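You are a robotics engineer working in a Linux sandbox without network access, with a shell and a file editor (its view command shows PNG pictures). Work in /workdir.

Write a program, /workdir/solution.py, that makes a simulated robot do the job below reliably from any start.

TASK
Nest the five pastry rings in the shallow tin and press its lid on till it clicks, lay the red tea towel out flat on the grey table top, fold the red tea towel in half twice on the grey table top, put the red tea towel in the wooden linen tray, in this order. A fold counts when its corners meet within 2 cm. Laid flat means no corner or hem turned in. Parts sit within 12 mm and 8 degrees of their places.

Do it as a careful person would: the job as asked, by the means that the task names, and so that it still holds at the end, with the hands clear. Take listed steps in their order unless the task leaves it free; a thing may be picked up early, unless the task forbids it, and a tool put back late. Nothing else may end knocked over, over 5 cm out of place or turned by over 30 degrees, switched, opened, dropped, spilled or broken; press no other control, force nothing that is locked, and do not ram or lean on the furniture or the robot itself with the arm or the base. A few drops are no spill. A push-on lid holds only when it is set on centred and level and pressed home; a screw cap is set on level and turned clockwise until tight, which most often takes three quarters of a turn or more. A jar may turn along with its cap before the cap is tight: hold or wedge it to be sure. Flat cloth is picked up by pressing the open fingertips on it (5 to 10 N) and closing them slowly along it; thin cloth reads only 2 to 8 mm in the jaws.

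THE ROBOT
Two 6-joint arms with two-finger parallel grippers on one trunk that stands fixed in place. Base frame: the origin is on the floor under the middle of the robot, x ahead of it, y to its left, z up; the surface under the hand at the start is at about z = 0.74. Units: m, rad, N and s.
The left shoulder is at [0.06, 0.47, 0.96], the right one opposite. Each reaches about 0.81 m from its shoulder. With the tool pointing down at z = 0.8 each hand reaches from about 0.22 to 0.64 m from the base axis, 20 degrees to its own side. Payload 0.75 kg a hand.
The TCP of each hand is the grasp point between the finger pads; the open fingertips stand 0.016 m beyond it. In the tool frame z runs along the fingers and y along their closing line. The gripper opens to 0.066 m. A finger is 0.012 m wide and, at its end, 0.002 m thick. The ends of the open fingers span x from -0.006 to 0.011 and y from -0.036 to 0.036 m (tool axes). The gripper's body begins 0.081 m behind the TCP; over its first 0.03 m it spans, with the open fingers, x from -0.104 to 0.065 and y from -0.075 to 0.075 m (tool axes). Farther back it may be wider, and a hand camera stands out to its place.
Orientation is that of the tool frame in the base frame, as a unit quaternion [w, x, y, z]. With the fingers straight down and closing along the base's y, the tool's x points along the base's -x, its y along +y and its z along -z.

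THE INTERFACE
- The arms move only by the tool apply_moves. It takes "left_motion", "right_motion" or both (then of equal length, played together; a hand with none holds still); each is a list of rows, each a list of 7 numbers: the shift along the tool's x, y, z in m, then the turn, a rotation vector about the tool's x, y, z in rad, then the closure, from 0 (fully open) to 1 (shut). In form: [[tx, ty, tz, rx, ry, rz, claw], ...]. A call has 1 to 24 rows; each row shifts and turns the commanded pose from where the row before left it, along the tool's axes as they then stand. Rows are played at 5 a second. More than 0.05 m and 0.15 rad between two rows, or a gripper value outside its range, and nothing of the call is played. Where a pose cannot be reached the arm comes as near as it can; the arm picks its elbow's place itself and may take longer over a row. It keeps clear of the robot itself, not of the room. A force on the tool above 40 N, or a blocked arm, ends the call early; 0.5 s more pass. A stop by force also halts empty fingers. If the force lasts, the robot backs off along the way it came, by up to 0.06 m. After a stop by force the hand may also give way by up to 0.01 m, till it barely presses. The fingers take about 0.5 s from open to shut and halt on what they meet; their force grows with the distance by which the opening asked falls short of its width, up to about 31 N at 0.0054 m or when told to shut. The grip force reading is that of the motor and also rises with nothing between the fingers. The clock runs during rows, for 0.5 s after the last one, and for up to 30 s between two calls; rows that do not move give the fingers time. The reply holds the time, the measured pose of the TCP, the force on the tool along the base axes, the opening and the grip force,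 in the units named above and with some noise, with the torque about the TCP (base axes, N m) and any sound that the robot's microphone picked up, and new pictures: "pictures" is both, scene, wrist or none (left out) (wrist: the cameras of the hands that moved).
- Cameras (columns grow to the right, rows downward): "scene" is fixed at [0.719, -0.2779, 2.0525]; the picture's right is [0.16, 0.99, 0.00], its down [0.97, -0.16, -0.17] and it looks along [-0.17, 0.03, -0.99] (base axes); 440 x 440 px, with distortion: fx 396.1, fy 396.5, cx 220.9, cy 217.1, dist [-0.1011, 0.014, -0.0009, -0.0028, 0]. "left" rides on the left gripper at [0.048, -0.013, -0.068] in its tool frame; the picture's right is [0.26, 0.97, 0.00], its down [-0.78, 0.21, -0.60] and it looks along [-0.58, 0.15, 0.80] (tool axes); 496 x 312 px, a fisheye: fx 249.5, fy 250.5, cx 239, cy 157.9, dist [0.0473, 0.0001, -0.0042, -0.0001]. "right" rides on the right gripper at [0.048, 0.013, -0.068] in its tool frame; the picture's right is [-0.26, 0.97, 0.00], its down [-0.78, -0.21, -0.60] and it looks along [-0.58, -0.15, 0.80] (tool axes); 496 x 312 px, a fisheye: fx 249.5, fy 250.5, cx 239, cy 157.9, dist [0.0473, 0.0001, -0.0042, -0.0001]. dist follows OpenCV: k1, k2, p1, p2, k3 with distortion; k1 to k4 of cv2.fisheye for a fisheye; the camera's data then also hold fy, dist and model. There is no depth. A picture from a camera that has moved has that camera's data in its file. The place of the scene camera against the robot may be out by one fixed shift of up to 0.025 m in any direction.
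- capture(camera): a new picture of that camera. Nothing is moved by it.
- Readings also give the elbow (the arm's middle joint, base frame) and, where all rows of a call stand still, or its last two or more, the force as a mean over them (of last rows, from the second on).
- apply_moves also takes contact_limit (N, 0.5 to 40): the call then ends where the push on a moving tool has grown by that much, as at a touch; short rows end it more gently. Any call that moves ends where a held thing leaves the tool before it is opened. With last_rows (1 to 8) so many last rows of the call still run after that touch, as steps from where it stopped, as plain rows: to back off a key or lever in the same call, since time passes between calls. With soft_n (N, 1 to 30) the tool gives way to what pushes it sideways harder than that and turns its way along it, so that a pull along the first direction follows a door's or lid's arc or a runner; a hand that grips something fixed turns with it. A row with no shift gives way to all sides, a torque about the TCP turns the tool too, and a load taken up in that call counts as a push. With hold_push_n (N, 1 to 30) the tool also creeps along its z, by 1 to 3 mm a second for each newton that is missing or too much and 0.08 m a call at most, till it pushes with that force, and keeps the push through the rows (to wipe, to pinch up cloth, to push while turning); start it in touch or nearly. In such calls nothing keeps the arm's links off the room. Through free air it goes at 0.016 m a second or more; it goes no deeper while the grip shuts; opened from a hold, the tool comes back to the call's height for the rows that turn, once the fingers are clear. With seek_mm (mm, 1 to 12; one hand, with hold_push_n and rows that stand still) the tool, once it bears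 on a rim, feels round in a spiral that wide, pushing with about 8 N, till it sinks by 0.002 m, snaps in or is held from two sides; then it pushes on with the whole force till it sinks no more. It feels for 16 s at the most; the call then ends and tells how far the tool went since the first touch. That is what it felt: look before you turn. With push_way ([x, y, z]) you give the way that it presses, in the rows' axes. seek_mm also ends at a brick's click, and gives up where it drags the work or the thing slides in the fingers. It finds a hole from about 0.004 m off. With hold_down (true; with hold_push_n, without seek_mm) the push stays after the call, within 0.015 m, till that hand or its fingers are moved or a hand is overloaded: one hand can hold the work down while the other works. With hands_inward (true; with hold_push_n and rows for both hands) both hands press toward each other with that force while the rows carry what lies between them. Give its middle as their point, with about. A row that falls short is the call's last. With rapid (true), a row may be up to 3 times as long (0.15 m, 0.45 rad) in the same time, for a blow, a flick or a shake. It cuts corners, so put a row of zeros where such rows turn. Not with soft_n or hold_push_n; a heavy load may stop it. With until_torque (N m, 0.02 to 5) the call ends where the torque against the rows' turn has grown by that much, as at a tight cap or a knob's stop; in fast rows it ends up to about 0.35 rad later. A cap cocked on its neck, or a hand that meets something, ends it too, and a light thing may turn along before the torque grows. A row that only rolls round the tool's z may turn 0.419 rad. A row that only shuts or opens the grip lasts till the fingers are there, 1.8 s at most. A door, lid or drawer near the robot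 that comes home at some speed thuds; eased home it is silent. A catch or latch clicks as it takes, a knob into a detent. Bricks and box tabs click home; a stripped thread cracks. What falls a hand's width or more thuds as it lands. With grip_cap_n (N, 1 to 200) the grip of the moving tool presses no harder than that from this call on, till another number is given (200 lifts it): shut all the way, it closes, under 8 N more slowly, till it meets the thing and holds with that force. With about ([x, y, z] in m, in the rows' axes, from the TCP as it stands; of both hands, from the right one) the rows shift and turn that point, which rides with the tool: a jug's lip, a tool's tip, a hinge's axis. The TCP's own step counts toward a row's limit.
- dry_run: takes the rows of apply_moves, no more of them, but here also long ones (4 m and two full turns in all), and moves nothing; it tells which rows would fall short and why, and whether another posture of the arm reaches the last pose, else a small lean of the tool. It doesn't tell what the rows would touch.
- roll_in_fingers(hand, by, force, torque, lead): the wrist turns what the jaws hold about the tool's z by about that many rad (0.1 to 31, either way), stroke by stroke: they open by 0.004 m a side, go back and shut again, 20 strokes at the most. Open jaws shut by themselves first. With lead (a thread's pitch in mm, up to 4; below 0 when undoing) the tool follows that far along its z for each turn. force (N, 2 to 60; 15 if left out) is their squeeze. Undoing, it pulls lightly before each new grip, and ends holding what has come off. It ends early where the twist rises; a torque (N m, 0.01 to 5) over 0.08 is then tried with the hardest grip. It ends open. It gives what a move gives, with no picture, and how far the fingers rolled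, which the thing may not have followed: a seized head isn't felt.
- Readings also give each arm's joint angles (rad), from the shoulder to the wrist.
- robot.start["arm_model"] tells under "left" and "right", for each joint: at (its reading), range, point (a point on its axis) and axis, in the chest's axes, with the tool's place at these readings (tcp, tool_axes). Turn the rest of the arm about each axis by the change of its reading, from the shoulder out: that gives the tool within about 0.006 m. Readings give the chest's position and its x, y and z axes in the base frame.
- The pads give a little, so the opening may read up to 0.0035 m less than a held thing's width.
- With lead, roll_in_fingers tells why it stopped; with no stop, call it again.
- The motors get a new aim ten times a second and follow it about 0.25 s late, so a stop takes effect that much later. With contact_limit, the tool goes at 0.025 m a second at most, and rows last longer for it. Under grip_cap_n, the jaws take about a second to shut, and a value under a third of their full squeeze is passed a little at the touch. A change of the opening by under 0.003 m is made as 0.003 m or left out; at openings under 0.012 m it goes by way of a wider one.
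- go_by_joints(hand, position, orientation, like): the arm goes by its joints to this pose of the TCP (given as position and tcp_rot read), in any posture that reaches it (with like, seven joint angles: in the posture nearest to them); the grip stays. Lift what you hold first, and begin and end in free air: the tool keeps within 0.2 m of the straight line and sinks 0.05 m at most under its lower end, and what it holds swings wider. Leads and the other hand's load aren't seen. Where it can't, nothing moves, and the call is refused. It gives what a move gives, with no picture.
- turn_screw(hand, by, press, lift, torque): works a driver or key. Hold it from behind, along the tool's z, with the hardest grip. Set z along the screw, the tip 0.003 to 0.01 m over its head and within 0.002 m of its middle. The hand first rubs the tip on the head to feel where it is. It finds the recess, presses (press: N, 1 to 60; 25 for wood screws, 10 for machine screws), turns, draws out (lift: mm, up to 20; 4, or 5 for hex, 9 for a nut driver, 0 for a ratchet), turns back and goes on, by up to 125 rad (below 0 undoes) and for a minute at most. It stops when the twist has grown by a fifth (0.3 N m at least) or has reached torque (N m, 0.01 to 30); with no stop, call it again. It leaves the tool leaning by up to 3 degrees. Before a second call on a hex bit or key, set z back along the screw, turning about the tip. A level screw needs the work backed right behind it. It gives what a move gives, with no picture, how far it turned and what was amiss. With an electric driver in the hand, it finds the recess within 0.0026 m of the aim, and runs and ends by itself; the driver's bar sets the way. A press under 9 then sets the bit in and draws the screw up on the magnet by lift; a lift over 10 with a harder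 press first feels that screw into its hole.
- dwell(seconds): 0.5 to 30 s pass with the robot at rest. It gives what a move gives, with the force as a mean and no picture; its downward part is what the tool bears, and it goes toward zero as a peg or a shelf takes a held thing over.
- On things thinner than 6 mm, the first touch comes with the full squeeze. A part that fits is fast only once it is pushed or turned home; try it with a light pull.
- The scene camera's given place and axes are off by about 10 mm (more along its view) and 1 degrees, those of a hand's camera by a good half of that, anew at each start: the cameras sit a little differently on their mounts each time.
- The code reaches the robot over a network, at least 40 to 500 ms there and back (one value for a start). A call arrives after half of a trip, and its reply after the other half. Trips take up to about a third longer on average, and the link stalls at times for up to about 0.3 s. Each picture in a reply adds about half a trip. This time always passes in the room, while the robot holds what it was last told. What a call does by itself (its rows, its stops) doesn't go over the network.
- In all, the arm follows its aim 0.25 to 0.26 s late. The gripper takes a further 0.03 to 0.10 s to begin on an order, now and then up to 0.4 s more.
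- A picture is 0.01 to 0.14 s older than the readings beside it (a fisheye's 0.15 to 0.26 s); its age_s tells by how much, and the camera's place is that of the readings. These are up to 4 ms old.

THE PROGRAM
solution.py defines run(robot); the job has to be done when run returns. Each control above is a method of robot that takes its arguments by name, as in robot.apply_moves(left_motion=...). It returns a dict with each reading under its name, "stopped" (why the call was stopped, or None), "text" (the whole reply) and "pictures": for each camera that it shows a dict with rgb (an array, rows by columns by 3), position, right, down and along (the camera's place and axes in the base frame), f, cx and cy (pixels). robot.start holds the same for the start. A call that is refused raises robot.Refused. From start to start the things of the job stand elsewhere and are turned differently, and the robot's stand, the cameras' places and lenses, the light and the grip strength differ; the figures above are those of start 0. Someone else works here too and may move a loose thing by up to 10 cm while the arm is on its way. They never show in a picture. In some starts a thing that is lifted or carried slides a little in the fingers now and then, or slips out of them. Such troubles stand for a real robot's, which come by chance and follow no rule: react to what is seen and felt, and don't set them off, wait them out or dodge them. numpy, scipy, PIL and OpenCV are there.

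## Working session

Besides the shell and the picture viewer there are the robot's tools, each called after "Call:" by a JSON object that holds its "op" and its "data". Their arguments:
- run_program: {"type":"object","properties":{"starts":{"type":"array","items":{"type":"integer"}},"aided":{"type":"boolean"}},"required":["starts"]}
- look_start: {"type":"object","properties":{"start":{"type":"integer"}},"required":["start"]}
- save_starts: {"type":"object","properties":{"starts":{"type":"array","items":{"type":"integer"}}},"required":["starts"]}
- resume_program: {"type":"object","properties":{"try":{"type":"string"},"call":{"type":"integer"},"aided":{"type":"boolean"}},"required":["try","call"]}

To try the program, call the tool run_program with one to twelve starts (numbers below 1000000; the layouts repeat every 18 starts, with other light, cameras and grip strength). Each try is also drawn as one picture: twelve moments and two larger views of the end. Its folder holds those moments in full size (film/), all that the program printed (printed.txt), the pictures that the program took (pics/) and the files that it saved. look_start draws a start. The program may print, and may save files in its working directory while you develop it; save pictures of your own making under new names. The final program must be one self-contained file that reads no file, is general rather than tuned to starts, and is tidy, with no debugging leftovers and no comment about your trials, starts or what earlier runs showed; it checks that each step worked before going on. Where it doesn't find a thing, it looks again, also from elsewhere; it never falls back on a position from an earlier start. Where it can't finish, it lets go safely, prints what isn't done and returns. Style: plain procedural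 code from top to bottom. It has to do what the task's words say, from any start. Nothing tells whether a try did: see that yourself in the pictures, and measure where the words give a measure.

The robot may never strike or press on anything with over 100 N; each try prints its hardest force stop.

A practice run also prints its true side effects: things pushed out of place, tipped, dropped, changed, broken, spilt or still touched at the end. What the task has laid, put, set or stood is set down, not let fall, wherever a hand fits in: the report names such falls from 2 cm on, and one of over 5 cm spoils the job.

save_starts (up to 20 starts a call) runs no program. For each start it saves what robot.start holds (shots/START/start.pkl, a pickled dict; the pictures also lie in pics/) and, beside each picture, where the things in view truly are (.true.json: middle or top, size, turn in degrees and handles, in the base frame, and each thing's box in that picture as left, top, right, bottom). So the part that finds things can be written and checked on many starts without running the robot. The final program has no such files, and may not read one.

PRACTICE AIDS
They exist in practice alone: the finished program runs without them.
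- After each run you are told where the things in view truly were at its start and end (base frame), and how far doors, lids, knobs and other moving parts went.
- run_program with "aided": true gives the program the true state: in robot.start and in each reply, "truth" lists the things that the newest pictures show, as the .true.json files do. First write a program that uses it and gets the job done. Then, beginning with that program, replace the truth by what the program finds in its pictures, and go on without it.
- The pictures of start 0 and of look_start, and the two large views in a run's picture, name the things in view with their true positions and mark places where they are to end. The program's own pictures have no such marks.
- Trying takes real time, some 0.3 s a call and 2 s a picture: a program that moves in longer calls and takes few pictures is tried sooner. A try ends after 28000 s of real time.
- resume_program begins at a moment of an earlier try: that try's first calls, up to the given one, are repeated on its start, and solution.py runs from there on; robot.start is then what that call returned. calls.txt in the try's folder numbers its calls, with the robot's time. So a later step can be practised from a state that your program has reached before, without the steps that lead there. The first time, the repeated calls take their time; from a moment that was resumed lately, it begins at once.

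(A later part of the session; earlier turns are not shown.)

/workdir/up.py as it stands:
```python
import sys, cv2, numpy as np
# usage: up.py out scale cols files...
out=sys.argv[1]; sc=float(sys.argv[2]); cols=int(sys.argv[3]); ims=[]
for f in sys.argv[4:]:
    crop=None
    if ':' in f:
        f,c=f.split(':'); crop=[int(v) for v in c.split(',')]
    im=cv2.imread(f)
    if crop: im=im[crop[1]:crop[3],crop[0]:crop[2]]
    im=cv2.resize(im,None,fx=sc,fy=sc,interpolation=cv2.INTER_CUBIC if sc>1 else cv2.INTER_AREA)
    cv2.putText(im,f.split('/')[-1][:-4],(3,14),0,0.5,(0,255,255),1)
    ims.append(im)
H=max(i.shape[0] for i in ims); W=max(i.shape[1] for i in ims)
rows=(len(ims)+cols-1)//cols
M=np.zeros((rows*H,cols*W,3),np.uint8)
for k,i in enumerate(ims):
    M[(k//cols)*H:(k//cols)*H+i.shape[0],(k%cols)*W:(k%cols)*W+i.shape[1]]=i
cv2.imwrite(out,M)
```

View /workdir/runs/136_start87/film.png

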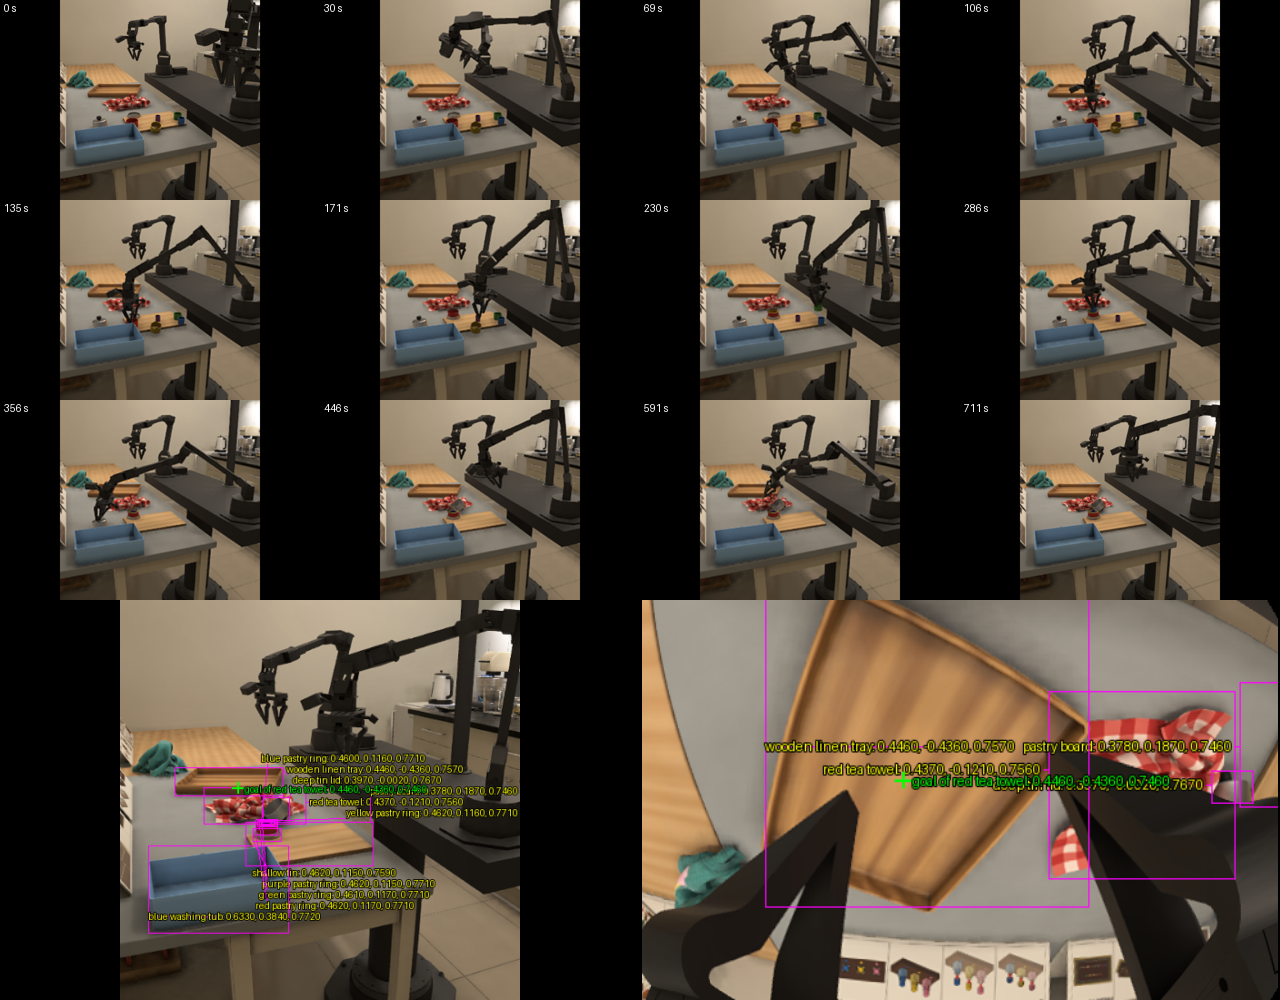

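```bash
cd /workdir; cat src/60_nest.py; ls runs/136_start87/pics | head -300 | tr '\n' ' '
```

```text
# ---------------------------------------------------------------- nesting the rings and closing the tin

ARM = 'left'                # the arm on whose side they lie
PAD_X = 0.0035              # the middle of the finger pads in the tool's x
ABOVE_ALL = 0.835           # a height of the TCP at which the empty hand clears the things
CARRY = 0.803               # a height of its foot at which a carried thing clears the others
TIN_FLOOR = 0.004
KNOB = (0.047, 0.022)       # height and width
BODY = np.array([[x, y, z] for z, back, side in ((-0.081, -0.104, 0.075), (-0.06, 0.035, 0.03))
                 for x in np.linspace(back, 0.065, 5) for y in np.linspace(-side, side, 5)])
OVERVIEW = [(0.27, 0.29, 0, -20), (0.27, 0.17, -20, -20), (0.27, 0.05, -20, -20), (0.37, 0.11, -20, -20),
            (0.42, 0.17, -40, -20), (0.52, 0.17, -40, 0), (0.57, 0.23, 20, -10), (0.45, 0.30, 10, -15)]


def viewing(h, point, R, distance):
    """Where the TCP is when its camera sees this point well, just above the fingers."""
    return point - R @ (S['mount'][h][0] + distance * unit([-0.47, 0.1 * SIDE[h], 0.88]))


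def held_pose(view=None):
    p, R = view['tool'] if view else tool(ARM)
    return p + R @ S['held'][1], R @ S['held'][2]


def picture(reply=None):
    """A picture from the working hand; what that hand holds is masked."""
    view = ring_colours(look(ARM, reply))
    view['with held'] = view['free'].copy()
    if S['held']:
        foot, axis = held_pose(view)
        a = np.linspace(0, 2 * np.pi, 32)
        for _, r, low, high in TUBES[S['held'][0]]:
            hull = [np.c_[(r + 0.001) * np.cos(a), (r + 0.001) * np.sin(a), z + 0 * a] for z in (low, high)]
            cover(view, foot + np.concatenate(hull) @ swing(UP, axis).T, view['free'])
    return view


def safe_height():
    """How high the TCP has to be for the hand, and what it holds, to pass over the things."""
    if not S['held']:
        return ABOVE_ALL
    return max(ABOVE_ALL, CARRY + norm(S['held'][1]))


def fly_and_look(pose, **options):
    return picture(fly(ARM, pose, safe_height(), rest=2, pictures='wrist', **options))


def overview(shift=0.0):
    views = []
    for x, y, yaw, tilt in OVERVIEW:
        R = hand_axes(yaw + 400 * shift, tilt)
        views.append(fly_and_look((viewing(ARM, np.array([x + abs(shift) / 2, y + shift, 0.75]), R, 0.27), R)))
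    return views


def others_than(*names):
    held = S['held'][:1] if S['held'] else ()
    return {name: pose for name, pose in S['things'].items() if name not in names + held}


def nested(name):
    if name not in S['things'] or 'tin' not in S['things'] or S['held'] and S['held'][0] == name:
        return False
    (foot, axis), (base, up) = S['things'][name], S['things']['tin']
    return (norm((foot - base)[:2]) < 0.011 and abs(foot[2] - base[2] - TIN_FLOOR) < 0.0045
            and degrees_between(axis, up) < (7 if name == 'red' else 20))


def note(name, pose):
    """Keep where a thing is; the rings in the tin go along with it."""
    if name == 'tin' and name in S['things'] and norm(pose[0] - S['things'][name][0]) > 0.004:
        for ring in list(filter(nested, RINGS)):
            S['things'][ring] = (S['things'][ring][0] + pose[0] - S['things'][name][0], pose[1])
    S['things'][name] = pose


def candidates(name, views):
    """Poses at which these pictures may show a thing. A filled tin is known by its largest ring."""
    if name == 'tin' and nested('red'):
        return [(foot - TIN_FLOOR * axis, axis) for (foot, axis), _ in search_round('red', views, {})[:2]]
    return [pose for pose, score in search_round(name, views, others_than(name))[:3] if score > 0.7 * SEEN]


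def close_look(point, yaw, distance=0.14, tilt=5):
    """A picture of a point from near by, with about this heading and tilt of the hand."""
    choices = []
    for turn in (0, -20, 20, -40, 40, -70, 70):
        for lean in range(-30, 46, 5):
            R = hand_axes(yaw + turn, lean)
            pose = raised((viewing(ARM, point, R, distance), R), safe_height())
            choices.append((abs(turn) / 40 + abs(lean - tilt) / 30, pose, []))
    return fly_and_look(handiest(ARM, choices))


def confirm(name, pose):
    """Look from two sides, near by, whether a thing is about here, and keep where it is if so."""
    place = middle_of(name, pose)
    views = [close_look(place, heading(place - shoulder(ARM)) + turn) for turn in (40, -10)]
    shown = 'red' if name == 'tin' and nested('red') else name
    others = others_than(name, shown) if shown == name else {}
    pose, score = fit_round(shown, (pose[0] + TIN_FLOOR * UP * (shown != name), pose[1]), views,
                            (12, 8, 5, 4, 3, 2, 1.5), others)
    if score < SURE:
        pose, score = max((pose, score), best_stance(shown, middle_of(shown, pose), views, others), key=second)
    trace('confirm', shown, pose, score, views)  # dev
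    if min(score - 0.05, fit_round(shown, pose, views[-1:], (1.5,), others)[1]) < SEEN:
        return False
    if shown != name:
        trust = np.diag([0.002, 0.002, 0.0005, 0.01, 0.01, 0.01]) ** 2
        ring, pose = pose, fit_round(name, (pose[0] - TIN_FLOOR * UP, UP), views, (4, 3, 2, 1.5), {shown: pose}, trust)[0]
        note(name, pose)
        note(shown, ring)
        trace('tin', name, pose, score, views)  # dev
    else:
        note(name, pose)
    return True


def locate(name):
    """Find out exactly where a thing is; search the table for it if it is not where it was last seen."""
    if name in S['things'] and confirm(name, S['things'][name]):
        return
    for shift in (0.0, 0.05, -0.05):
        for pose in candidates(name, overview(shift)):
            if confirm(name, pose):
                return
    raise Trouble(f'the {name} part was not found')


def hindrance(name, width):
    """A cost, for a pose of the hand, that grows as the fingers or the gripper come near other things."""
    shape = np.r_[finger_points(width, 1), finger_points(width, -1), BODY]

    def cost(p, R):
        points = p + shape @ R.T
        ground = np.where(inside(S['board'], points) > -0.003, TABLE + BOARD[2], TABLE)
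        rooms = [points[:, 2] - ground + 0.003, np.maximum(S['tub'].query(points[:, :2])[0], points[:, 2] - TUB_TOP)]
        for other, (foot, axis) in others_than(name).items():
            along = (points - foot) @ axis
            across = norm(points - foot - along[:, None] * axis)
            rooms.append(np.maximum(across - TUBES[other][0][1], along - TUBES[other][-1][3]))
        return 300 * max(0.0, 0.007 - np.min(rooms)) + 10 * np.mean(np.min(rooms, axis=0) < 0.003)
    return cost


def holding(size):
    return size - 0.0055 < gap(ARM) < size + 0.004


def take(name, grips, size):
    """Grip a thing in the best of these ways (cost, pose) and lift it. True if it is in the hand."""
    foot, axis = S['things'][name]
    out, width = axis if axis[2] > 0.7 else UP, min(JAW, size + 0.015)
    p, R = handiest(ARM, [(cost, pose, [at_height(pose[0], 0.85)]) for cost, pose in grips], hindrance(name, width))
    print('take', name, 'hindrance', hindrance(name, width)(p, R), 'slack', slack(ARM, p, R), 'tilt', degrees_between(-R[:, 2], axis))  # dev
    fly(ARM, (p + 0.03 * out, R), ABOVE_ALL, claw=claw_for(width))
    settle(ARM, p + 0.014 * out, R, within=0.0012, tries=2)
    settle(ARM, p, R, within=0.0015, tries=2, speed=0.05)
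    jaws({ARM: size + 0.002}, rows=1)
    jaws({ARM: 0.0}, rows=1)
    p, R = tool(ARM)
    S['held'] = (name, R.T @ (foot - p), R.T @ axis)
    travel({ARM: [(p + 0.012 * out, R), (at_height(p, max(safe_height(), p[2] + 0.02)), R)]}, speed=0.12)
    print('gap', gap(ARM), S['reading'][ARM + '_grip_force'])  # dev
    return still_held(size)


def still_held(size):
    """Whether the thing is still in the fingers; they are opened if it is not."""
    if S['held'] and not holding(size):
        S['held'] = None
        jaws({ARM: JAW}, rows=1)
    return bool(S['held'])


def grip_tilt():
    """How far the fingers lean against the held thing's axis, in degrees."""
    return degrees_between(S['held'][2], -UP)


def top_grips(name, height, beyond):
    """Grips across a standing thing's axis at this height, the fingertips reaching so far past it."""
    foot, axis = S['things'][name]
    point, grips = foot + height * axis, []
    for turn in range(-105, 106, 15):
        for tilt in range(-30, 61, 5):
            R = swing(UP, axis) @ hand_axes(heading(point - shoulder(ARM)) + turn, tilt)
            grips.append((abs(turn) / 200 + abs(tilt) / 25, (point - R @ [PAD_X, 0, TIP - beyond], R)))
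    return grips


def side_grips(name):
    """Grips across a lying ring, near its rim, from which the hand can tip it upright."""
    foot, axis = S['things'][name]
    point, grips = foot + (RING_HEIGHT - 0.008) * axis, []
    for roll in range(-20, 21, 5):
        for tilt in range(-35, 30, 5):
            R = rot(np.radians(roll) * axis) @ swing(level(heading(axis)), axis) @ hand_axes(heading(axis), tilt)
            grips.append((abs(roll) / 30 + (tilt + 35) / 20, (point - R @ [PAD_X, 0, TIP - 0.004], R)))
    return grips


def measure_held(view, reaches=(10, 6, 4, 3, 2, 1.5)):
    """Find in a picture how the thing sits in the hand. True if it is seen there."""
    name, (p, R) = S['held'][0], view['tool']
    turned = block_diag(R, R)
    trust = turned @ np.diag([0.004, 0.002, 0.003, 0.04, 0.2, 0.1]) ** 2 @ turned.T
    (foot, axis), score = fit_round(name, held_pose(view), [dict(view, free=view['with held'])], reaches, trust=trust)
    trace('held', name, (foot, axis), score, [view], R.T @ (foot - p), R.T @ axis)  # dev
    if score > 0.9 * SEEN:
        S['held'] = (name, R.T @ (foot - p), R.T @ axis)
    return score > 0.9 * SEEN


def check_held(view):
    """Measure the held thing, and search wider for it if it has slid in the fingers."""
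    return measure_held(view) or measure_held(view, (30, 22, 16, 10, 6, 4, 3, 2, 1.5))


def upright(foot, R):
    """The tool pose, with axes near R, at which the held thing stands level with its foot here."""
    R = swing(R @ S['held'][2], UP) @ R
    return foot - R @ S['held'][1], R


def placing_axes(foot):
    """The axes with which the hand best sets the held thing down here."""
    poses = {turn: upright(foot, hand_axes(heading(foot - shoulder(ARM)) + turn)) for turn in range(-120, 121, 10)}
    choices = [(abs(turn) / 90, pose, [pose[0] + 0.06 * UP]) for turn, pose in poses.items()]
    return handiest(ARM, choices, hindrance(S['held'][0], gap(ARM) + 0.008))[1]


def let_go(width):
    """Open the fingers and lift them off the thing."""
    jaws({ARM: width}, rows=2)
    S['things'][S['held'][0]] = held_pose()
    S['held'] = None
    p, R = tool(ARM)
    move(ARM, p + 0.018 * UP, R, speed=0.08)
    return picture(move(ARM, p + 0.04 * UP, R, claw=0, rest=1, pictures='wrist'))


def set_aside():
    """Stand the held thing on a free part of the board, leaning as little as the gripper's body allows."""
    name, choices = S['held'][0], []
    radius = TUBES[name][0][1]
    check_held(picture())
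    for spot in plane((0.28, 0.0), (0.5, 0.4), TABLE + BOARD[2], 0.02).reshape(-1, 3):
        room = min([norm((spot - foot)[:2]) - TUBES[other][0][1] for other, (foot, _) in others_than().items()])
        if min(inside(S['board'], spot), room) < radius + 0.012:
            continue
        for yaw in range(-180, 180, 20):
            R = upright(spot, hand_axes(yaw))[1]
            lean = max(0.0, degrees_between(-R[:, 2], UP) - 55)
            R = rot(np.radians(lean) * unit(np.cross(-R[:, 2], UP))) @ R
            p = spot + (0.001 + radius * np.sin(np.radians(lean))) * UP - R @ S['held'][1]
            choices.append((-10 * min(room, 0.07), (p, R), [at_height(p, 0.85)]))
    p, R = handiest(ARM, choices, hindrance(name, gap(ARM) + 0.014))
    print('aside', p, 'tilt', degrees_between(-R[:, 2], UP), 'lean', degrees_between(R @ S['held'][2], UP), hindrance(name, gap(ARM) + 0.014)(p, R))  # dev
    fly(ARM, (p + 0.02 * UP, R), safe_height() + 0.02)
    settle(ARM, p + 0.006 * UP, R, tries=1, speed=0.06)
    settle(ARM, p, R, within=0.0015, tries=2, speed=0.04)
    let_go(gap(ARM) + 0.014)
    S['things'][name] = (at_height(S['things'][name][0], TABLE + BOARD[2]), UP)


def stand_up(name):
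    """Set up a ring that lies on its side. One that has toppled off the board has its foot toward the board."""
    foot, axis = S['things'][name]
    depths = [inside(S['board'], foot + along * axis) for along in (0, RING_HEIGHT)]
    if depths[1] > depths[0]:
        S['things'][name] = (foot + RING_HEIGHT * axis, -axis)
    if take(name, side_grips(name), 2 * RINGS[name]):
        set_aside()


def seat_tin():
    """Draw the empty tin onto the board with a fingertip if it rests on the board's edge."""
    for _ in range(3):
        foot, axis = S['things']['tin']
        depth = inside(S['board'], foot)
        print('tin depth', depth, 'tilt', degrees_between(axis, UP))  # dev
        if degrees_between(axis, UP) < 6 and (depth > 0.013 or foot[2] < TABLE + BOARD[2] / 2):
            return
        spots = [at_height(foot, TABLE + BOARD[2]) + far * level(way)
                 for far in np.arange(0.01, 0.037, 0.002) for way in range(0, 360, 10)]
        rooms = [min(norm((spot - place)[:2]) - TUBES[other][0][1] - 0.035
                     for other, (place, _) in others_than('tin').items()) for spot in spots]
        spot = spots[np.argmax([min(inside(S['board'], spot), 0.022) + 3 * min(room - 0.006, 0)
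                                - 0.1 * norm(spot - foot) for spot, room in zip(spots, rooms)])]
        way, z = unit((spot - foot) * [1, 1, 0]), TABLE + BOARD[2] + TIN_FLOOR + 0.002
        start, end = at_height(foot + 0.018 * way, z), at_height(spot + 0.0245 * way, z)
        choices = [(abs(turn - 90) / 90, (start - R @ [PAD_X, 0, TIP], R), [])
                   for turn, R in ((turn, hand_axes(heading(way) + side * turn)) for turn in (60, 90, 120) for side in (-1, 1))]
        p, R = handiest(ARM, choices, hindrance('tin', 0.0))
        fly(ARM, (p + 0.03 * UP, R), ABOVE_ALL, claw=1)
        settle(ARM, p, R, within=0.0015, tries=2, speed=0.04)
        move(ARM, p + end - start, R, speed=0.04)
        travel({ARM: [(p + end - start - 0.004 * way + 0.004 * UP, R), (at_height(p + end - start, ABOVE_ALL), R)]}, speed=0.1)
        jaws({ARM: JAW}, rows=1)
        S['things']['tin'] = (spot, UP)
        locate('tin')


def measure_target(name, view, reach):
    """Find the tin, or a ring in it, anew in this picture. True if it is there."""
    foot = S['things'][name][0]
    if name in ('tin', 'red'):
        trust = np.diag([0.004, 0.004, 0.0007, 0.01, 0.01, 0.01]) ** 2
        reaches = [r for r in (14, 9, 6, 4, 3, 2, 1.5) if r < 1500 * reach]
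        (foot, _), score = fit_round(name, (foot, UP), [view], reaches, others_than(name, 'lid'), trust)
    else:
        foot, score = fit_rim(name, foot, view, reach)
        if score < SEEN:
            return measure_target('red', view, 0.003) and nested(name)
    trace('target', name, (foot, UP), score, [view])  # dev
    if score > SEEN:
        note(name, (foot, UP))
    return score > SEEN


def line_up(goal, R, size):
    """Bring the held thing's foot to this point, by sight. Returns the last picture."""
    for _ in range(4):
        view = picture(settle(ARM, *upright(goal, R), tries=1, speed=0.07, rest=1, pictures='wrist'))
        if not holding(size) or not measure_held(view, (6, 4, 3, 2, 1.5)) or norm((held_pose()[0] - goal)[:2]) < 0.0012:
            break
    print('off', (held_pose()[0] - goal) * 1000)  # dev
    return view


def insert(name, target):
    """Lower the held ring into the tin or the next larger ring, and let it go."""
    size = 2 * RINGS[name]
    for _ in range(5):
        rim = S['things'][target][0] + TUBES[target][-1][3] * UP
        R = placing_axes(rim)
        view = fly_and_look(upright(rim + 0.025 * UP + 0.02 * unit(-R[:, 0] * [1, 1, 0]), R))
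        if not still_held(size):
            return
        if not check_held(view) or degrees_between(R @ S['held'][2], UP) > 40:
            break
        if not measure_target(target, view, 0.01):
            locate('tin')
            continue
        rim = S['things'][target][0] + TUBES[target][-1][3] * UP
        view = line_up(rim + 0.005 * UP, R, size)
        if not still_held(size):
            return
        if norm((held_pose()[0] - rim)[:2]) > 0.003:
            continue
        floor = S['things']['tin'][0][2] + TIN_FLOOR
        p, R = upright(at_height(rim, floor + 0.001), R)
        below = -np.min((np.r_[finger_points(size, 1), finger_points(size, -1)] @ R.T)[:, 2])
        p[2] = max(p[2], rim[2] + below + 0.004)
        settle(ARM, *upright(rim - 0.002 * UP, R), tries=1, speed=0.03)
        print('down', (held_pose()[0] - rim) * 1000, S['reading'][ARM + '_contact_force'])  # dev
        move(ARM, p, R, speed=0.04)
        print('down', (tool(ARM)[0] - p) * 1000, S['reading'][ARM + '_contact_force'])  # dev
        if tool(ARM)[0][2] < rim[2] + below + 0.002:
            settle(ARM, p, R, within=0.002, tries=2, speed=0.04)
        if tool(ARM)[0][2] < p[2] + 0.004:
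            view = let_go(size + 0.008)
            S['things'][name] = (at_height(rim, floor), UP)
            if not measure_target(name, view, 0.005):
                locate('tin' if name != 'red' else name)
            return
    set_aside()


def nest_rings():
    order = ['tin', *RINGS]
    locate('tin')
    seat_tin()
    for _ in range(14):
        name = next((ring for ring in RINGS if not nested(ring)), None)
        if name is None:
            return
        locate(name)
        depth = 0.0065 if name == 'red' else 0.0045
        if S['things'][name][1][2] < 0.7:
            stand_up(name)
        elif not nested(name) and take(name, top_grips(name, RING_HEIGHT - depth, depth), 2 * RINGS[name]):
            if grip_tilt() > 32:
                set_aside()
            else:
                insert(name, order[order.index(name) - 1])
    raise Trouble('the rings would not nest')


def press_lid(R):
    """Lower the held lid over the rings onto the tin and press it home. True if it snaps."""
    tin, ring = S['things']['tin'][0], S['things']['red'][0]
    line_up(at_height((tin + ring) / 2, ring[2] + RING_HEIGHT + 0.005), R, KNOB[1])
    if not still_held(KNOB[1]):
        return False
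    settle(ARM, *upright(at_height((tin + ring) / 2, ring[2] + RING_HEIGHT - 0.004), R), tries=1, speed=0.03)
    settle(ARM, *upright(tin + 0.017 * UP, R), tries=2, speed=0.03)
    S['heard'] = ''
    for z in np.arange(0.011, -0.03, -0.003):
        snapped = 'snap' in S['heard']
        move(ARM, *upright(tin + z * UP, R), speed=0.03)
        print('press', (held_pose()[0] - tin) * 1000, S['reading'][ARM + '_contact_force'], S['heard'])  # dev
        pushing = S['reading'][ARM + '_contact_force'][2]
        if snapped or ARM in S['adrift'] or pushing > (30 if held_pose()[0][2] < tin[2] + 0.012 else 14):
            break
    move(ARM, *tool(ARM), speed=0.05)
    return 'snap' in S['heard']


def close_tin():
    for _ in range(7):
        if not S['held']:
            locate('tin')
            locate('lid')
            if S['things']['lid'][1][2] < 0.7 or not take('lid', top_grips('lid', KNOB[0], 0.005), KNOB[1]):
                continue
            if grip_tilt() > 43:
                set_aside()
                continue
        tin = S['things']['tin'][0]
        R = placing_axes(tin)
        ahead = unit(-R[:, 0] * [1, 1, 0])
        view = fly_and_look(upright(at_height(tin, CARRY) - 0.07 * R[:, 1] - 0.015 * ahead, R))
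        if not still_held(KNOB[1]):
            continue
        check_held(view)
        if not measure_target('red', view, 0.008):
            locate('tin')
            continue
        if not measure_target('tin', view, 0.003):
            note('tin', (S['things']['red'][0] - TIN_FLOOR * UP, UP))
        fly(ARM, upright(at_height(S['things']['tin'][0], CARRY), R), safe_height())
        if press_lid(R):
            let_go(KNOB[1] + 0.015)
            return
    raise Trouble('the lid would not snap on')


def level_frame(views):
    """Tip the arms' frame about the shoulders until the things on the board stand at the board's height."""
    feet = np.array([foot for foot, axis in S['things'].values() if axis[2] > 0.99 and inside(S['board'], foot) > 0.005])
    if len(feet):
        ahead = feet[:, 0] - shoulder(ARM)[0]
        turn = np.array([0.0, np.clip(np.median((feet[:, 2] - TABLE - BOARD[2]) / ahead), -0.03, 0.03), 0.0])
        print('level', turn)  # dev
        for h in HANDS:
            S['errors'][h][15:18] += turn
        for name, (foot, axis) in S['things'].items():
            S['things'][name] = (shoulder(ARM) + rot(turn) @ (foot - shoulder(ARM)), rot(turn) @ axis)
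        for view in views:
            place_view(view)


def take_stock(survey_views):
    """Find the board, the tub and, roughly, the rings, the tin and the lid."""
    views = [ring_colours(view) for view in survey_views if view['hand'] == ARM]
    for shift in (0.0, 0.05, -0.05):
        views += overview(shift)
        S['board'] = find_slab(BOARD, views, (0.1, -0.1), (0.7, 0.5))
        if S['board']:
            break
    else:
        raise Trouble('the pastry board was not found')
    for name in (*RINGS, 'tin', 'lid'):
        for pose in candidates(name, views)[:1]:
            S['things'][name] = pose
    level_frame(views + survey_views)
    S['board'] = find_slab(BOARD, views, (0.1, -0.1), (0.7, 0.5)) or S['board']
    S['tub'] = find_tub(views)
    for name, pose in S['things'].items(): trace('found', name, pose, 0, [])  # dev
000_left.json 000_left.png 000_right.json 000_right.png 000_scene.json 000_scene.png 001_left.json 001_left.png 001_right.json 001_right.png 002_left.json 002_left.png 002_right.json 002_right.png 004_left.json 004_left.png 004_right.json 004_right.png 005_left.json 005_left.png 005_right.json 005_right.png 007_left.json 007_left.png 007_right.json 007_right.png 008_left.json 008_left.png 008_right.json 008_right.png 010_left.json 010_left.png 010_right.json 010_right.png 012_left.json 012_left.png 012_right.json 012_right.png 014_left.json 014_left.png 014_right.json 014_right.png 015_left.json 015_left.png 015_right.json 015_right.png 017_left.json 017_left.png 017_right.json 017_right.png 020_left.json 020_left.png 021_left.json 021_left.png 023_left.json 023_left.png 024_left.json 024_left.png 026_left.json 026_left.png 027_left.json 027_left.png 029_left.json 029_left.png 030_left.json 030_left.png 032_left.json 032_left.png 034_left.json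 034_left.png 043_left.json 043_left.png 045_left.json 045_left.png 046_left.json 046_left.png 048_left.json 048_left.png 059_left.json 059_left.png 060_left.json 060_left.png 062_left.json 062_left.png 068_left.json 068_left.png 069_left.json 069_left.png 070_left.json 070_left.png 081_left.json 081_left.png 082_left.json 082_left.png 084_left.json 084_left.png 085_left.json 085_left.png 086_left.json 086_left.png 092_left.json 092_left.png 093_left.json 093_left.png 094_left.json 094_left.png 104_left.json 104_left.png 105_left.json 105_left.png 106_left.json 106_left.png 107_left.json 107_left.png 108_left.json 108_left.png 114_left.json 114_left.png 115_left.json 115_left.png 117_left.json 117_left.png 127_left.json 127_left.png 128_left.json 128_left.png 129_left.json 129_left.png 135_left.json 135_left.png 136_left.json 136_left.png 137_left.json 137_left.png 146_left.json 146_left.png 147_left.json 147_left.png 155_left.json 155_left.png 156_left.json 156_left.png 158_left.json 158_left.png 159_left.json 159_left.png 160_left.json 160_left.png 170_left.json 170_left.png 173_left.json 173_left.png 174_left.json 174_left.png 176_left.json 176_left.png 177_left.json 177_left.png 178_left.json 178_left.png 179_left.json 179_left.png 180_left.json 180_left.png 181_left.json 181_left.png 183_left.json 183_left.png 184_left.json 184_left.png 185_left.json 185_left.png 186_left.json 186_left.png 187_left.json 187_left.png 188_left.json 188_left.png 190_left.json 190_left.png 191_left.json 191_left.png 192_left.json 192_left.png 194_left.json 194_left.png 196_left.json 196_left.png 197_left.json 197_left.png 199_left.json 199_left.png 200_left.json 200_left.png 201_left.json 201_left.png 202_left.json 202_left.png 203_left.json 203_left.png 204_left.json 204_left.png 205_left.json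 205_left.png 207_left.json 207_left.png 208_left.json 208_left.png 209_left.json 209_left.png 210_left.json 210_left.png 211_left.json 211_left.png 212_left.json 212_left.png 214_left.json 214_left.png 215_left.json 215_left.png 216_left.json 216_left.png 217_left.json 217_left.png 218_left.json 218_left.png 219_left.json 219_left.png 220_left.json 220_left.png 221_left.json 221_left.png 223_left.json 223_left.png 232_left.json 232_left.png 233_left.json 233_left.png 234_left.json 234_left.png 236_left.json 236_left.png 246_left.json 246_left.png 247_left.json 247_left.png 248_left.json 248_left.png 250_left.json 250_left.png 260_left.json 260_left.png 261_left.json 261_left.png 262_left.json 262_left.png 264_left.json 264_left.png 273_left.json 273_left.png 274_left.json 274_left.png 275_left.json 275_left.png 276_left.json 276_left.png 286_left.json 286_left.png 287_left.json 287_left.png 288_left.json 288_left.png 289_left.json 289_left.png 
```

```bash
cd /workdir; cat src/85_fold.py; cat src/90_run.py
```

```text
# ---------------------------------------------------------------- folding the towel and putting it away

LEAN = {'left': -25, 'right': 10}       # how far the fingertips swing outward as they lay a corner down


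def laying_pose(h, point, ahead, turned, lean):
    """The pose of a hand that holds a corner here, with this share of its turn and its fingertips swung outward."""
    yaws = [ahead + S['facing'][h] + twist * SIDE[h] * turned for twist in (90, 80, 70)]
    return leaning(h, point, yaws, ahead + 45 * SIDE[h], lean, S['tilt'][h])


def take_over(starts, ends, ahead, marks, unfurl=False, **options):
    """Take the held corners through marks (share of the way, height) from their starts toward their ends.
    The hands turn as the corners do. To unfurl a curled hem, the right one turns early and swings its fingertips inward."""
    def pose(h, share, z):
        point = at_height(starts[h] + share * (ends[h] - starts[h]), TABLE + z)
        if unfurl and h == 'right':
            return laying_pose(h, point, ahead, share + 0.22, -41)
        return laying_pose(h, point, ahead, max(0.5, share), share * LEAN[h])

    reply = travel({h: [pose(h, *place) for place in marks] for h in HANDS}, speed=0.12, **options)
    check_hold()
    return reply


def within(h, corner, ahead, back, inward):
    """The point so far back from a far corner, and so far toward the other one."""
    return corner - back * level(ahead) - inward * level(ahead + 90 * SIDE[h])


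def draw_in(length, roll, stretch):
    """Lift the held edge toward the robot until nearly half of the towel hangs; the hands roll and part to keep it taut.
    Returns the heading of the fold, where the hands are, where the far corners should be and the marks of the way there."""
    across = at_height(tips('left') - tips('right'), 0)
    ahead, middle, rise = heading(across) - 90, (tips('left') + tips('right')) / 2, 0.625 * length - 0.054
    back = middle - (min(tips(h)[0] for h in HANDS) - 0.215) * level(ahead)
    S['tilt'] = {h: roll - np.degrees(np.arcsin(tool(h)[1][2, 0])) for h in HANDS}
    marks = [(at_height(middle + share * (back - middle), TABLE + z * rise), share / 2)
             for share, z in ((0.5, 0.5), (1, 1), (1, 0.77))]
    half = across / 2 + stretch * unit(across)
    travel({h: [laying_pose(h, place + SIDE[h] * half, ahead, turned, 0) for place, turned in marks] for h in HANDS}, speed=0.15)
    check_hold()
    pairs('drawn in'); mark('drawn in'); snap('drawn in ' + S['tag'], *HANDS)  # dev
    starts = {h: tips(h) for h in HANDS}
    corners = {h: at_height(within(h, starts[h], ahead, -0.64 * length, -0.032), CLOTH_TOP) for h in HANDS}
    return ahead, starts, corners, [(0.25, 0.72 * rise), (0.5, 0.59 * rise), (0.78, 0.09), (0.94, 0.048)]


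def set_down(ends, ahead, height):
    """The right hand pins its corner while the left one lets go; then it opens, combs its corner out and pats it flat."""
    out = {h: level(ahead + 45 * SIDE[h]) for h in HANDS}
    settle_both({h: laying_pose(h, at_height(ends[h], TABLE + z), ahead, 1, LEAN[h])
                 for h, z in zip(HANDS, (0.027, height + 0.009))}, within=0.002, speed=0.06)
    pairs('over'); mark('over'); snap('over ' + S['tag'], *HANDS)  # dev
    bear_down({'right': laying_pose('right', at_height(ends['right'], TABLE + height), ahead, 1, LEAN['right'])}, 3)
    pairs('pinned')  # dev
    work_jaws(['left'], [0.03] * 4)
    pairs('left open')  # dev
    p, R = tool('left')
    travel({'left': [(p + 0.025 * out['left'] + 0.014 * UP, R), (p + 0.03 * out['left'] + 0.07 * UP, R)]}, speed=0.08)
    pairs('left gone')  # dev
    pairs('down'); mark('down'); print('pin off', mm(tips('right') - at_height(ends['right'], TABLE)))  # dev
    p, R = open_outward({'right': out['right']}, 0.036)['right']
    pairs('opened')  # dev
    settle('right', p + 0.007 * UP, R, within=0.002, tries=2, speed=0.06)
    pairs('eased')  # dev
    move('right', p + 0.007 * UP + 0.033 * out['right'], R, speed=0.05)
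    pairs('combed')  # dev
    bear_down({'right': (p + 0.033 * out['right'], R)}, 4)
    move('right', tool('right')[0] + 0.06 * UP, R)


def first_fold(corners):
    """Take the near edge of the flat towel over to the far one."""
    S['tag'] = 'fold 1'  # dev
    near = grip_corners({h: (corners[k], -45 * SIDE[h], 0) for k, h in enumerate(HANDS)}, {'left': -135, 'right': 135})
    end, side = match_print(S['close up']['right'], near['right'], 45, [(0, 0), (0, 0.5), (0.5, 0), (0.5, 0.5)], 0.01)[2]
    S['stripes'] = end, 0.5 - side
    print('stripes', end, side); pairs('scraped 1'); mark('scraped 1')  # dev
    ahead, starts, far, marks = draw_in(TOWEL[0], 6, 0.002)
    tails = {'left': (0.046, 0.025), 'right': (0.045, 0.043)}
    reply = take_over(starts, {h: within(h, far[h], ahead, *tails[h]) for h in HANDS}, ahead, marks[:3], rest=2, pictures='wrist')
    keep('half over fold 1', [look(h, reply) for h in HANDS]); pairs('half over')  # dev
    fits = {h: match_print(look(h, reply), far[h], ahead - 135 * SIDE[h], [stripes], 0.04)
            for h, stripes in zip(HANDS, ((0.5 - end, 0.5 - side), (side, 0.5 - end)))}
    print('far corners', [('%.3f' % fits[h][0], mm(fits[h][1]), mm(fits[h][1] - far[h])) for h in HANDS])  # dev
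    surer = min(HANDS, key=lambda h: fits[h][0])
    if abs(norm(fits['left'][1] - fits['right'][1]) - TOWEL[1]) < 0.025:
        far = {h: fits[h][1] for h in HANDS}
    else:
        far = {h: far[h] + fits[surer][1] - far[surer] for h in HANDS}
    ends = {h: within(h, far[h], ahead, *tails[h]) for h in HANDS}
    across = ends['left'] - ends['right']
    excess = max(0, norm(across) - norm(starts['left'] - starts['right']) - 0.002)
    ends = {h: ends[h] - SIDE[h] * excess / 2 * unit(across) for h in HANDS}
    print('excess', mm(excess), 'span', mm(norm(across)))  # dev
    take_over(starts, ends, ahead, marks[3:])
    set_down(ends, ahead, 0.005)
    pairs('FOLD1'); mark('fold 1'); S['tag'] = 'after 1'  # dev
    see_corners({h: (far[h], ahead - 135 * SIDE[h], 0) for h in HANDS})  # dev
    return check_fold((far['left'] + far['right']) / 2 - TOWEL[0] / 4 * level(ahead), ahead, TOWEL * [0.5, 1])


def find_folded(guess, ahead):
    """The middle of the folded towel, the heading of its edges that lies nearest to ahead, and its size."""
    rest_hand('left')
    views = table_views([(guess[0] + 0.05, guess[1] + 0.03, 20), (guess[0] - 0.05, guess[1] - 0.03, 0)], 0.33)
    keep('folded', views)  # dev
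    outline = towel_outline(chart(views, guess - 0.26, guess + 0.26, TABLE + 0.008, 0.002))
    (x, y), size, angle = cv2.minAreaRect((1000 * outline[:, :2]).astype(np.float32))
    quarter = round((ahead - angle) / 90)
    size = np.array(size)[::-1 if quarter % 2 else 1] / 1000
    print('folded', round(x), round(y), size, angle + 90 * quarter)  # dev
    return np.array([x / 1000, y / 1000, CLOTH_TOP]), angle + 90 * quarter, size


def check_fold(guess, ahead, size):
    """The middle and the heading of a towel that should now be folded to this size."""
    middle, ahead, found = find_folded(guess, ahead)
    if np.abs(found - size).max() > 0.07:
        raise Trouble('the towel did not fold in half')
    return middle, ahead


def turn_folded(middle, ahead, goal, way, slant, radius):
    """Turn the folded towel on the table until its heading ahead has become way, and bring its middle near a goal.
    The fingertips press it so far from its middle, on a line that slants by so much from that heading."""
    for _ in range(3):
        turn_on_table(middle, goal, 1.08 * (way - ahead), np.clip(ahead + slant, 50, 160), radius)
        middle, found, size = find_folded(goal, way)
        ahead = found if size[0] < size[1] else found + 90 * np.sign(ahead - way)
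        pairs('turned')  # dev
        if abs(ahead - way) < 12 and norm(middle - goal) < 0.04:
            return middle, ahead, size
    raise Trouble('the folded towel could not be turned')


def hem_corner(view, guess, ahead):
    """The far right corner of the lower layers, of which only a little shows beside the fingers."""
    plan = chart([view], guess - 0.06, guess + 0.06, guess[2])
    points = plan['points'][(plan['cloth'] > 0.6) & (norm(plan['points'] - guess) < 0.04)]
    if not len(points):
        return guess
    tip = outermost(points, ahead - 45)
    near = points[norm(points - tip) < 0.02] - tip
    return tip + sum(np.percentile(near @ level(way), 97) * level(way) for way in (ahead, ahead - 90))


def second_fold(middle, ahead):
    """Turn the doubled towel so that its right edge is near, and take that over to the far one."""
    S['tag'] = 'fold 2'  # dev
    middle, across, size = turn_folded(middle, ahead, np.array([0.45, S['lane'] + 0.045, CLOTH_TOP]), -82, 149, 0.105)
    mark('turned')  # dev
    ahead = across + 90
    grip_corners({h: (middle - size[1] / 2 * level(ahead) - SIDE[h] * size[0] / 2 * level(across) + 0.005 * UP * (h == 'left'),
                      ahead - 45 * SIDE[h], -30) for h in HANDS}, {'left': -135, 'right': -45})
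    pairs('scraped 2'); mark('scraped 2')  # dev
    ahead, starts, far, marks = draw_in(TOWEL[1], 0, 0.005)
    reply = take_over(starts, {h: within(h, far[h], ahead, 0.033, 0.032) for h in HANDS}, ahead, marks[:2], rest=2, pictures='wrist')
    view, guess = look('right', reply), far['right'] + 0.003 * UP
    keep('half over fold 2', [look(h, reply) for h in HANDS]); pairs('half over')  # dev
    outer = corner_in(view, guess, ahead + 135, guess[2])[0]
    upper = match_print(view, outer, ahead + 135, [S['stripes']], 0.015)[1]
    print('far corner 2', mm(outer), 'from guess', mm(outer - guess), 'upper', mm(upper - outer))  # dev
    corner = (outer + upper) / 2
    ends = {h: within('right', corner, ahead, 0.02, 0.024) + starts[h] - starts['right'] for h in HANDS}
    take_over(starts, ends, ahead, [(0.62, 0.096), marks[2]], unfurl=True)
    snap('swung', 'right')  # dev
    view = look('right', take_over(starts, ends, ahead, marks[3:], rest=2, pictures='wrist'))
    shift = np.clip(hem_corner(view, outer, ahead) - outer, -0.02, 0.02) - 0.003 * level(ahead)
    pairs('hover'); keep('hover fold 2', [view]); print('second look', mm(shift))  # dev
    set_down({h: ends[h] + shift for h in HANDS}, ahead, 0.008)
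    stack('FOLD2'); mark('fold 2'); S['tag'] = 'after 2'  # dev
    see_corners({'right': (corner, ahead + 135, 0)})  # dev
    return check_fold(at_height(within('right', corner, ahead, TOWEL[1] / 4, TOWEL[0] / 4), CLOTH_TOP), ahead, TOWEL[::-1] / 2)


def restore_tray():
    """Draw the tray back by as much as it was drawn aside. Returns it."""
    tray = find_tray()
    home = tray[0][1] + S['drawn']
    for _ in range(3):
        if abs(S['drawn']) < 0.015:
            break
        draw_tray(tray, S['drawn'])
        tray = find_tray()
        S['drawn'] = home - tray[0][1]
    return tray


def in_tray(tray):
    """Whether the towel lies within the tray's walls."""
    views = table_views([(tray[0][0], tray[0][1] + 0.04, 0), (tray[0][0] - 0.04, tray[0][1] + 0.1, 25)], 0.33)
    keep('tray', views[:1])  # dev
    outline = towel_outline(chart(views, tray[0] - 0.4, tray[0] + 0.4, TABLE + 0.015, 0.002))
    print('in tray by', mm(np.percentile(inside(tray, outline), [0, 1, 3])))  # dev
    return np.percentile(inside(tray, outline), 3) > -0.005


def put_away(middle, ahead):
    """Turn the towel's spine to the tray, draw the tray back, and take the towel over its wall by the spine."""
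    h, width, spare = 'right', 0.058, 0.004
    tray = find_tray()
    way = np.clip((tray[1] + 90) % 180, 80, 100)
    goal = np.array([np.clip(tray[0][0] + 0.01 + 0.35 * level(way)[0], 0.41, 0.46), S['lane'] + 0.05, CLOTH_TOP])
    middle, inward, size = turn_folded(middle, ahead, goal, way, 52, 0.095)
    stack('spun'); mark('spun')  # dev
    tray = restore_tray()
    yaw = (tray[1] + 90) % 180 - 90
    end = tray[0] - 0.064 * level(yaw + 90)
    for _ in range(4):
        middle, inward, size = find_folded(middle, inward)
        if not scrape({h: pinching_pose(h, middle - (size[0] / 2 + spare - width / 2) * level(inward), inward, -90)},
                      {h: level(inward)}, width, 0):
            release([h])
            continue
        stack('gripped'); mark('gripped'); snap('gripped', h)  # dev
        start = tips(h)
        length = (start - end) @ level(yaw + 90)
        marks = [(length, start[2] - TABLE + 0.008, 45), (min(0.3, length - 0.02), 0.035, 45), (min(0.235, length - 0.04), 0.062, 45),
                 (0.165, 0.062, 45), (0.12, 0.046, 45), (0.07, 0.042, 45), (0, 0.032, 45), (0.008, 0.02, 10)]
        path = [leaning(h, at_height(end + short / length * (start - end), TABLE + z), [yaw], yaw - 90, lean, worth=0.7)
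                for short, z, lean in marks]
        travel({h: path[:3]}, speed=0.1); stack('at wall'); show(h, tag='at wall'); path = path[3:]  # dev
        travel({h: path}, speed=0.1)
        release([h])
        stack('TRAY'); mark('in tray')  # dev
        if in_tray(tray):
            return
        middle = (middle + tray[0] * [1, 1, 0] + CLOTH_TOP * UP) / 2
    raise Trouble('the folded towel would not go into the tray')


# ---------------------------------------------------------------- the job

def look_around():
    """Calibrate the arms on pictures of the table, and find the things on the board."""
    views = survey()
    S['views'] = views  # dev
    S['grey'] = {h: table_tint([view for view in views if view['hand'] == h]) for h in HANDS}
    cache_calibration()  # dev
    fly('right', (np.array([0.3, -0.35, 1.0]), hand_axes(20)), 1.0, claw=0)
    take_stock([develop(view) for view in views])


def leave_safely():
    """Put down what the hands hold and draw the tray back."""
    if S['held']:
        set_aside()
    elif any(map(has_cloth, HANDS)):
        put_cloth_down()
    if abs(S['drawn']) > 0.03:
        rest_hand('left')
        restore_tray()


def run(robot):
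    begin(robot)
    to_do = ['nest the rings', 'press the lid on', 'lay the towel flat', 'fold it twice', 'put it in the tray']
    try:
        look_around()
        nest_rings()
        to_do.pop(0)
        close_tin()
        to_do.pop(0)
        mark('lid on')  # dev
        clear_lane()
        corners = spread_towel()
        to_do.pop(0)
        middle, ahead = first_fold(corners)
        middle, ahead = second_fold(middle, ahead)
        to_do.pop(0)
        put_away(middle, ahead)
        print('DONE')  # dev
    except (Trouble, robot.Refused, ValueError) as trouble:
        print('Error', traceback.format_exc()[-600:])  # dev
        print(f'Stopped because {trouble}. Not done: {", ".join(to_do)}.')
        try:
            leave_safely()
        except (Trouble, robot.Refused, ValueError) as trouble:
            print(f'Things could not be left tidy because {trouble}.')
    for h in HANDS:
        rest_hand(h)
```

```bash
cd /workdir; P=runs/136_start87/pics; python3 up.py v/a.png 0.8 4 $P/146_left.png $P/147_left.png $P/155_left.png $P/156_left.png $P/158_left.png $P/159_left.png $P/160_left.png $P/170_left.png $P/173_left.png $P/174_left.png $P/176_left.png $P/177_left.png $P/178_left.png $P/179_left.png $P/183_left.png $P/190_left.png; sed -n '140,200p' runs/136_start87/calls.txt | cut -c1-220
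```

```text
140 377.4 s apply_moves
141 381.6 s apply_moves
142 385.4 s apply_moves
143 390.3 s apply_moves
144 393.2 s apply_moves
145 396.4 s apply_moves
146 399.2 s apply_moves
147 402.1 s apply_moves
148 404.9 s apply_moves
149 408.9 s apply_moves
150 412.5 s apply_moves
151 420.1 s apply_moves
152 423.9 s apply_moves
153 428.1 s apply_moves
154 431.9 s apply_moves
155 435.5 s apply_moves
156 436.9 s go_by_joints
157 438.2 s apply_moves
158 440.1 s go_by_joints
159 443.7 s apply_moves
160 446.5 s apply_moves
161 449.5 s apply_moves
162 452.2 s apply_moves
163 455.0 s apply_moves
164 457.8 s apply_moves
165 461.9 s apply_moves
166 465.6 s apply_moves
167 472.6 s apply_moves
168 476.4 s apply_moves
169 481.9 s apply_moves
170 485.7 s apply_moves
171 490.3 s apply_moves
172 494.1 s apply_moves
173 498.2 s apply_moves
174 501.2 s apply_moves
175 505.0 s apply_moves
176 507.7 s apply_moves
177 510.7 s apply_moves
178 513.6 s apply_moves
179 517.6 s apply_moves
180 521.6 s apply_moves
181 526.5 s apply_moves
182 529.7 s apply_moves
183 532.7 s apply_moves
184 534.5 s apply_moves
185 536.2 s apply_moves
186 538.4 s apply_moves
187 539.9 s apply_moves
188 541.5 s apply_moves
189 543.8 s apply_moves
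190 545.5 s apply_moves
191 549.3 s apply_moves
192 553.1 s apply_moves
193 557.2 s apply_moves
194 561.2 s apply_moves
195 564.4 s apply_moves
196 566.0 s apply_moves
197 567.6 s apply_moves
198 569.9 s apply_moves
199 571.6 s apply_moves
200 573.2 s apply_moves
```

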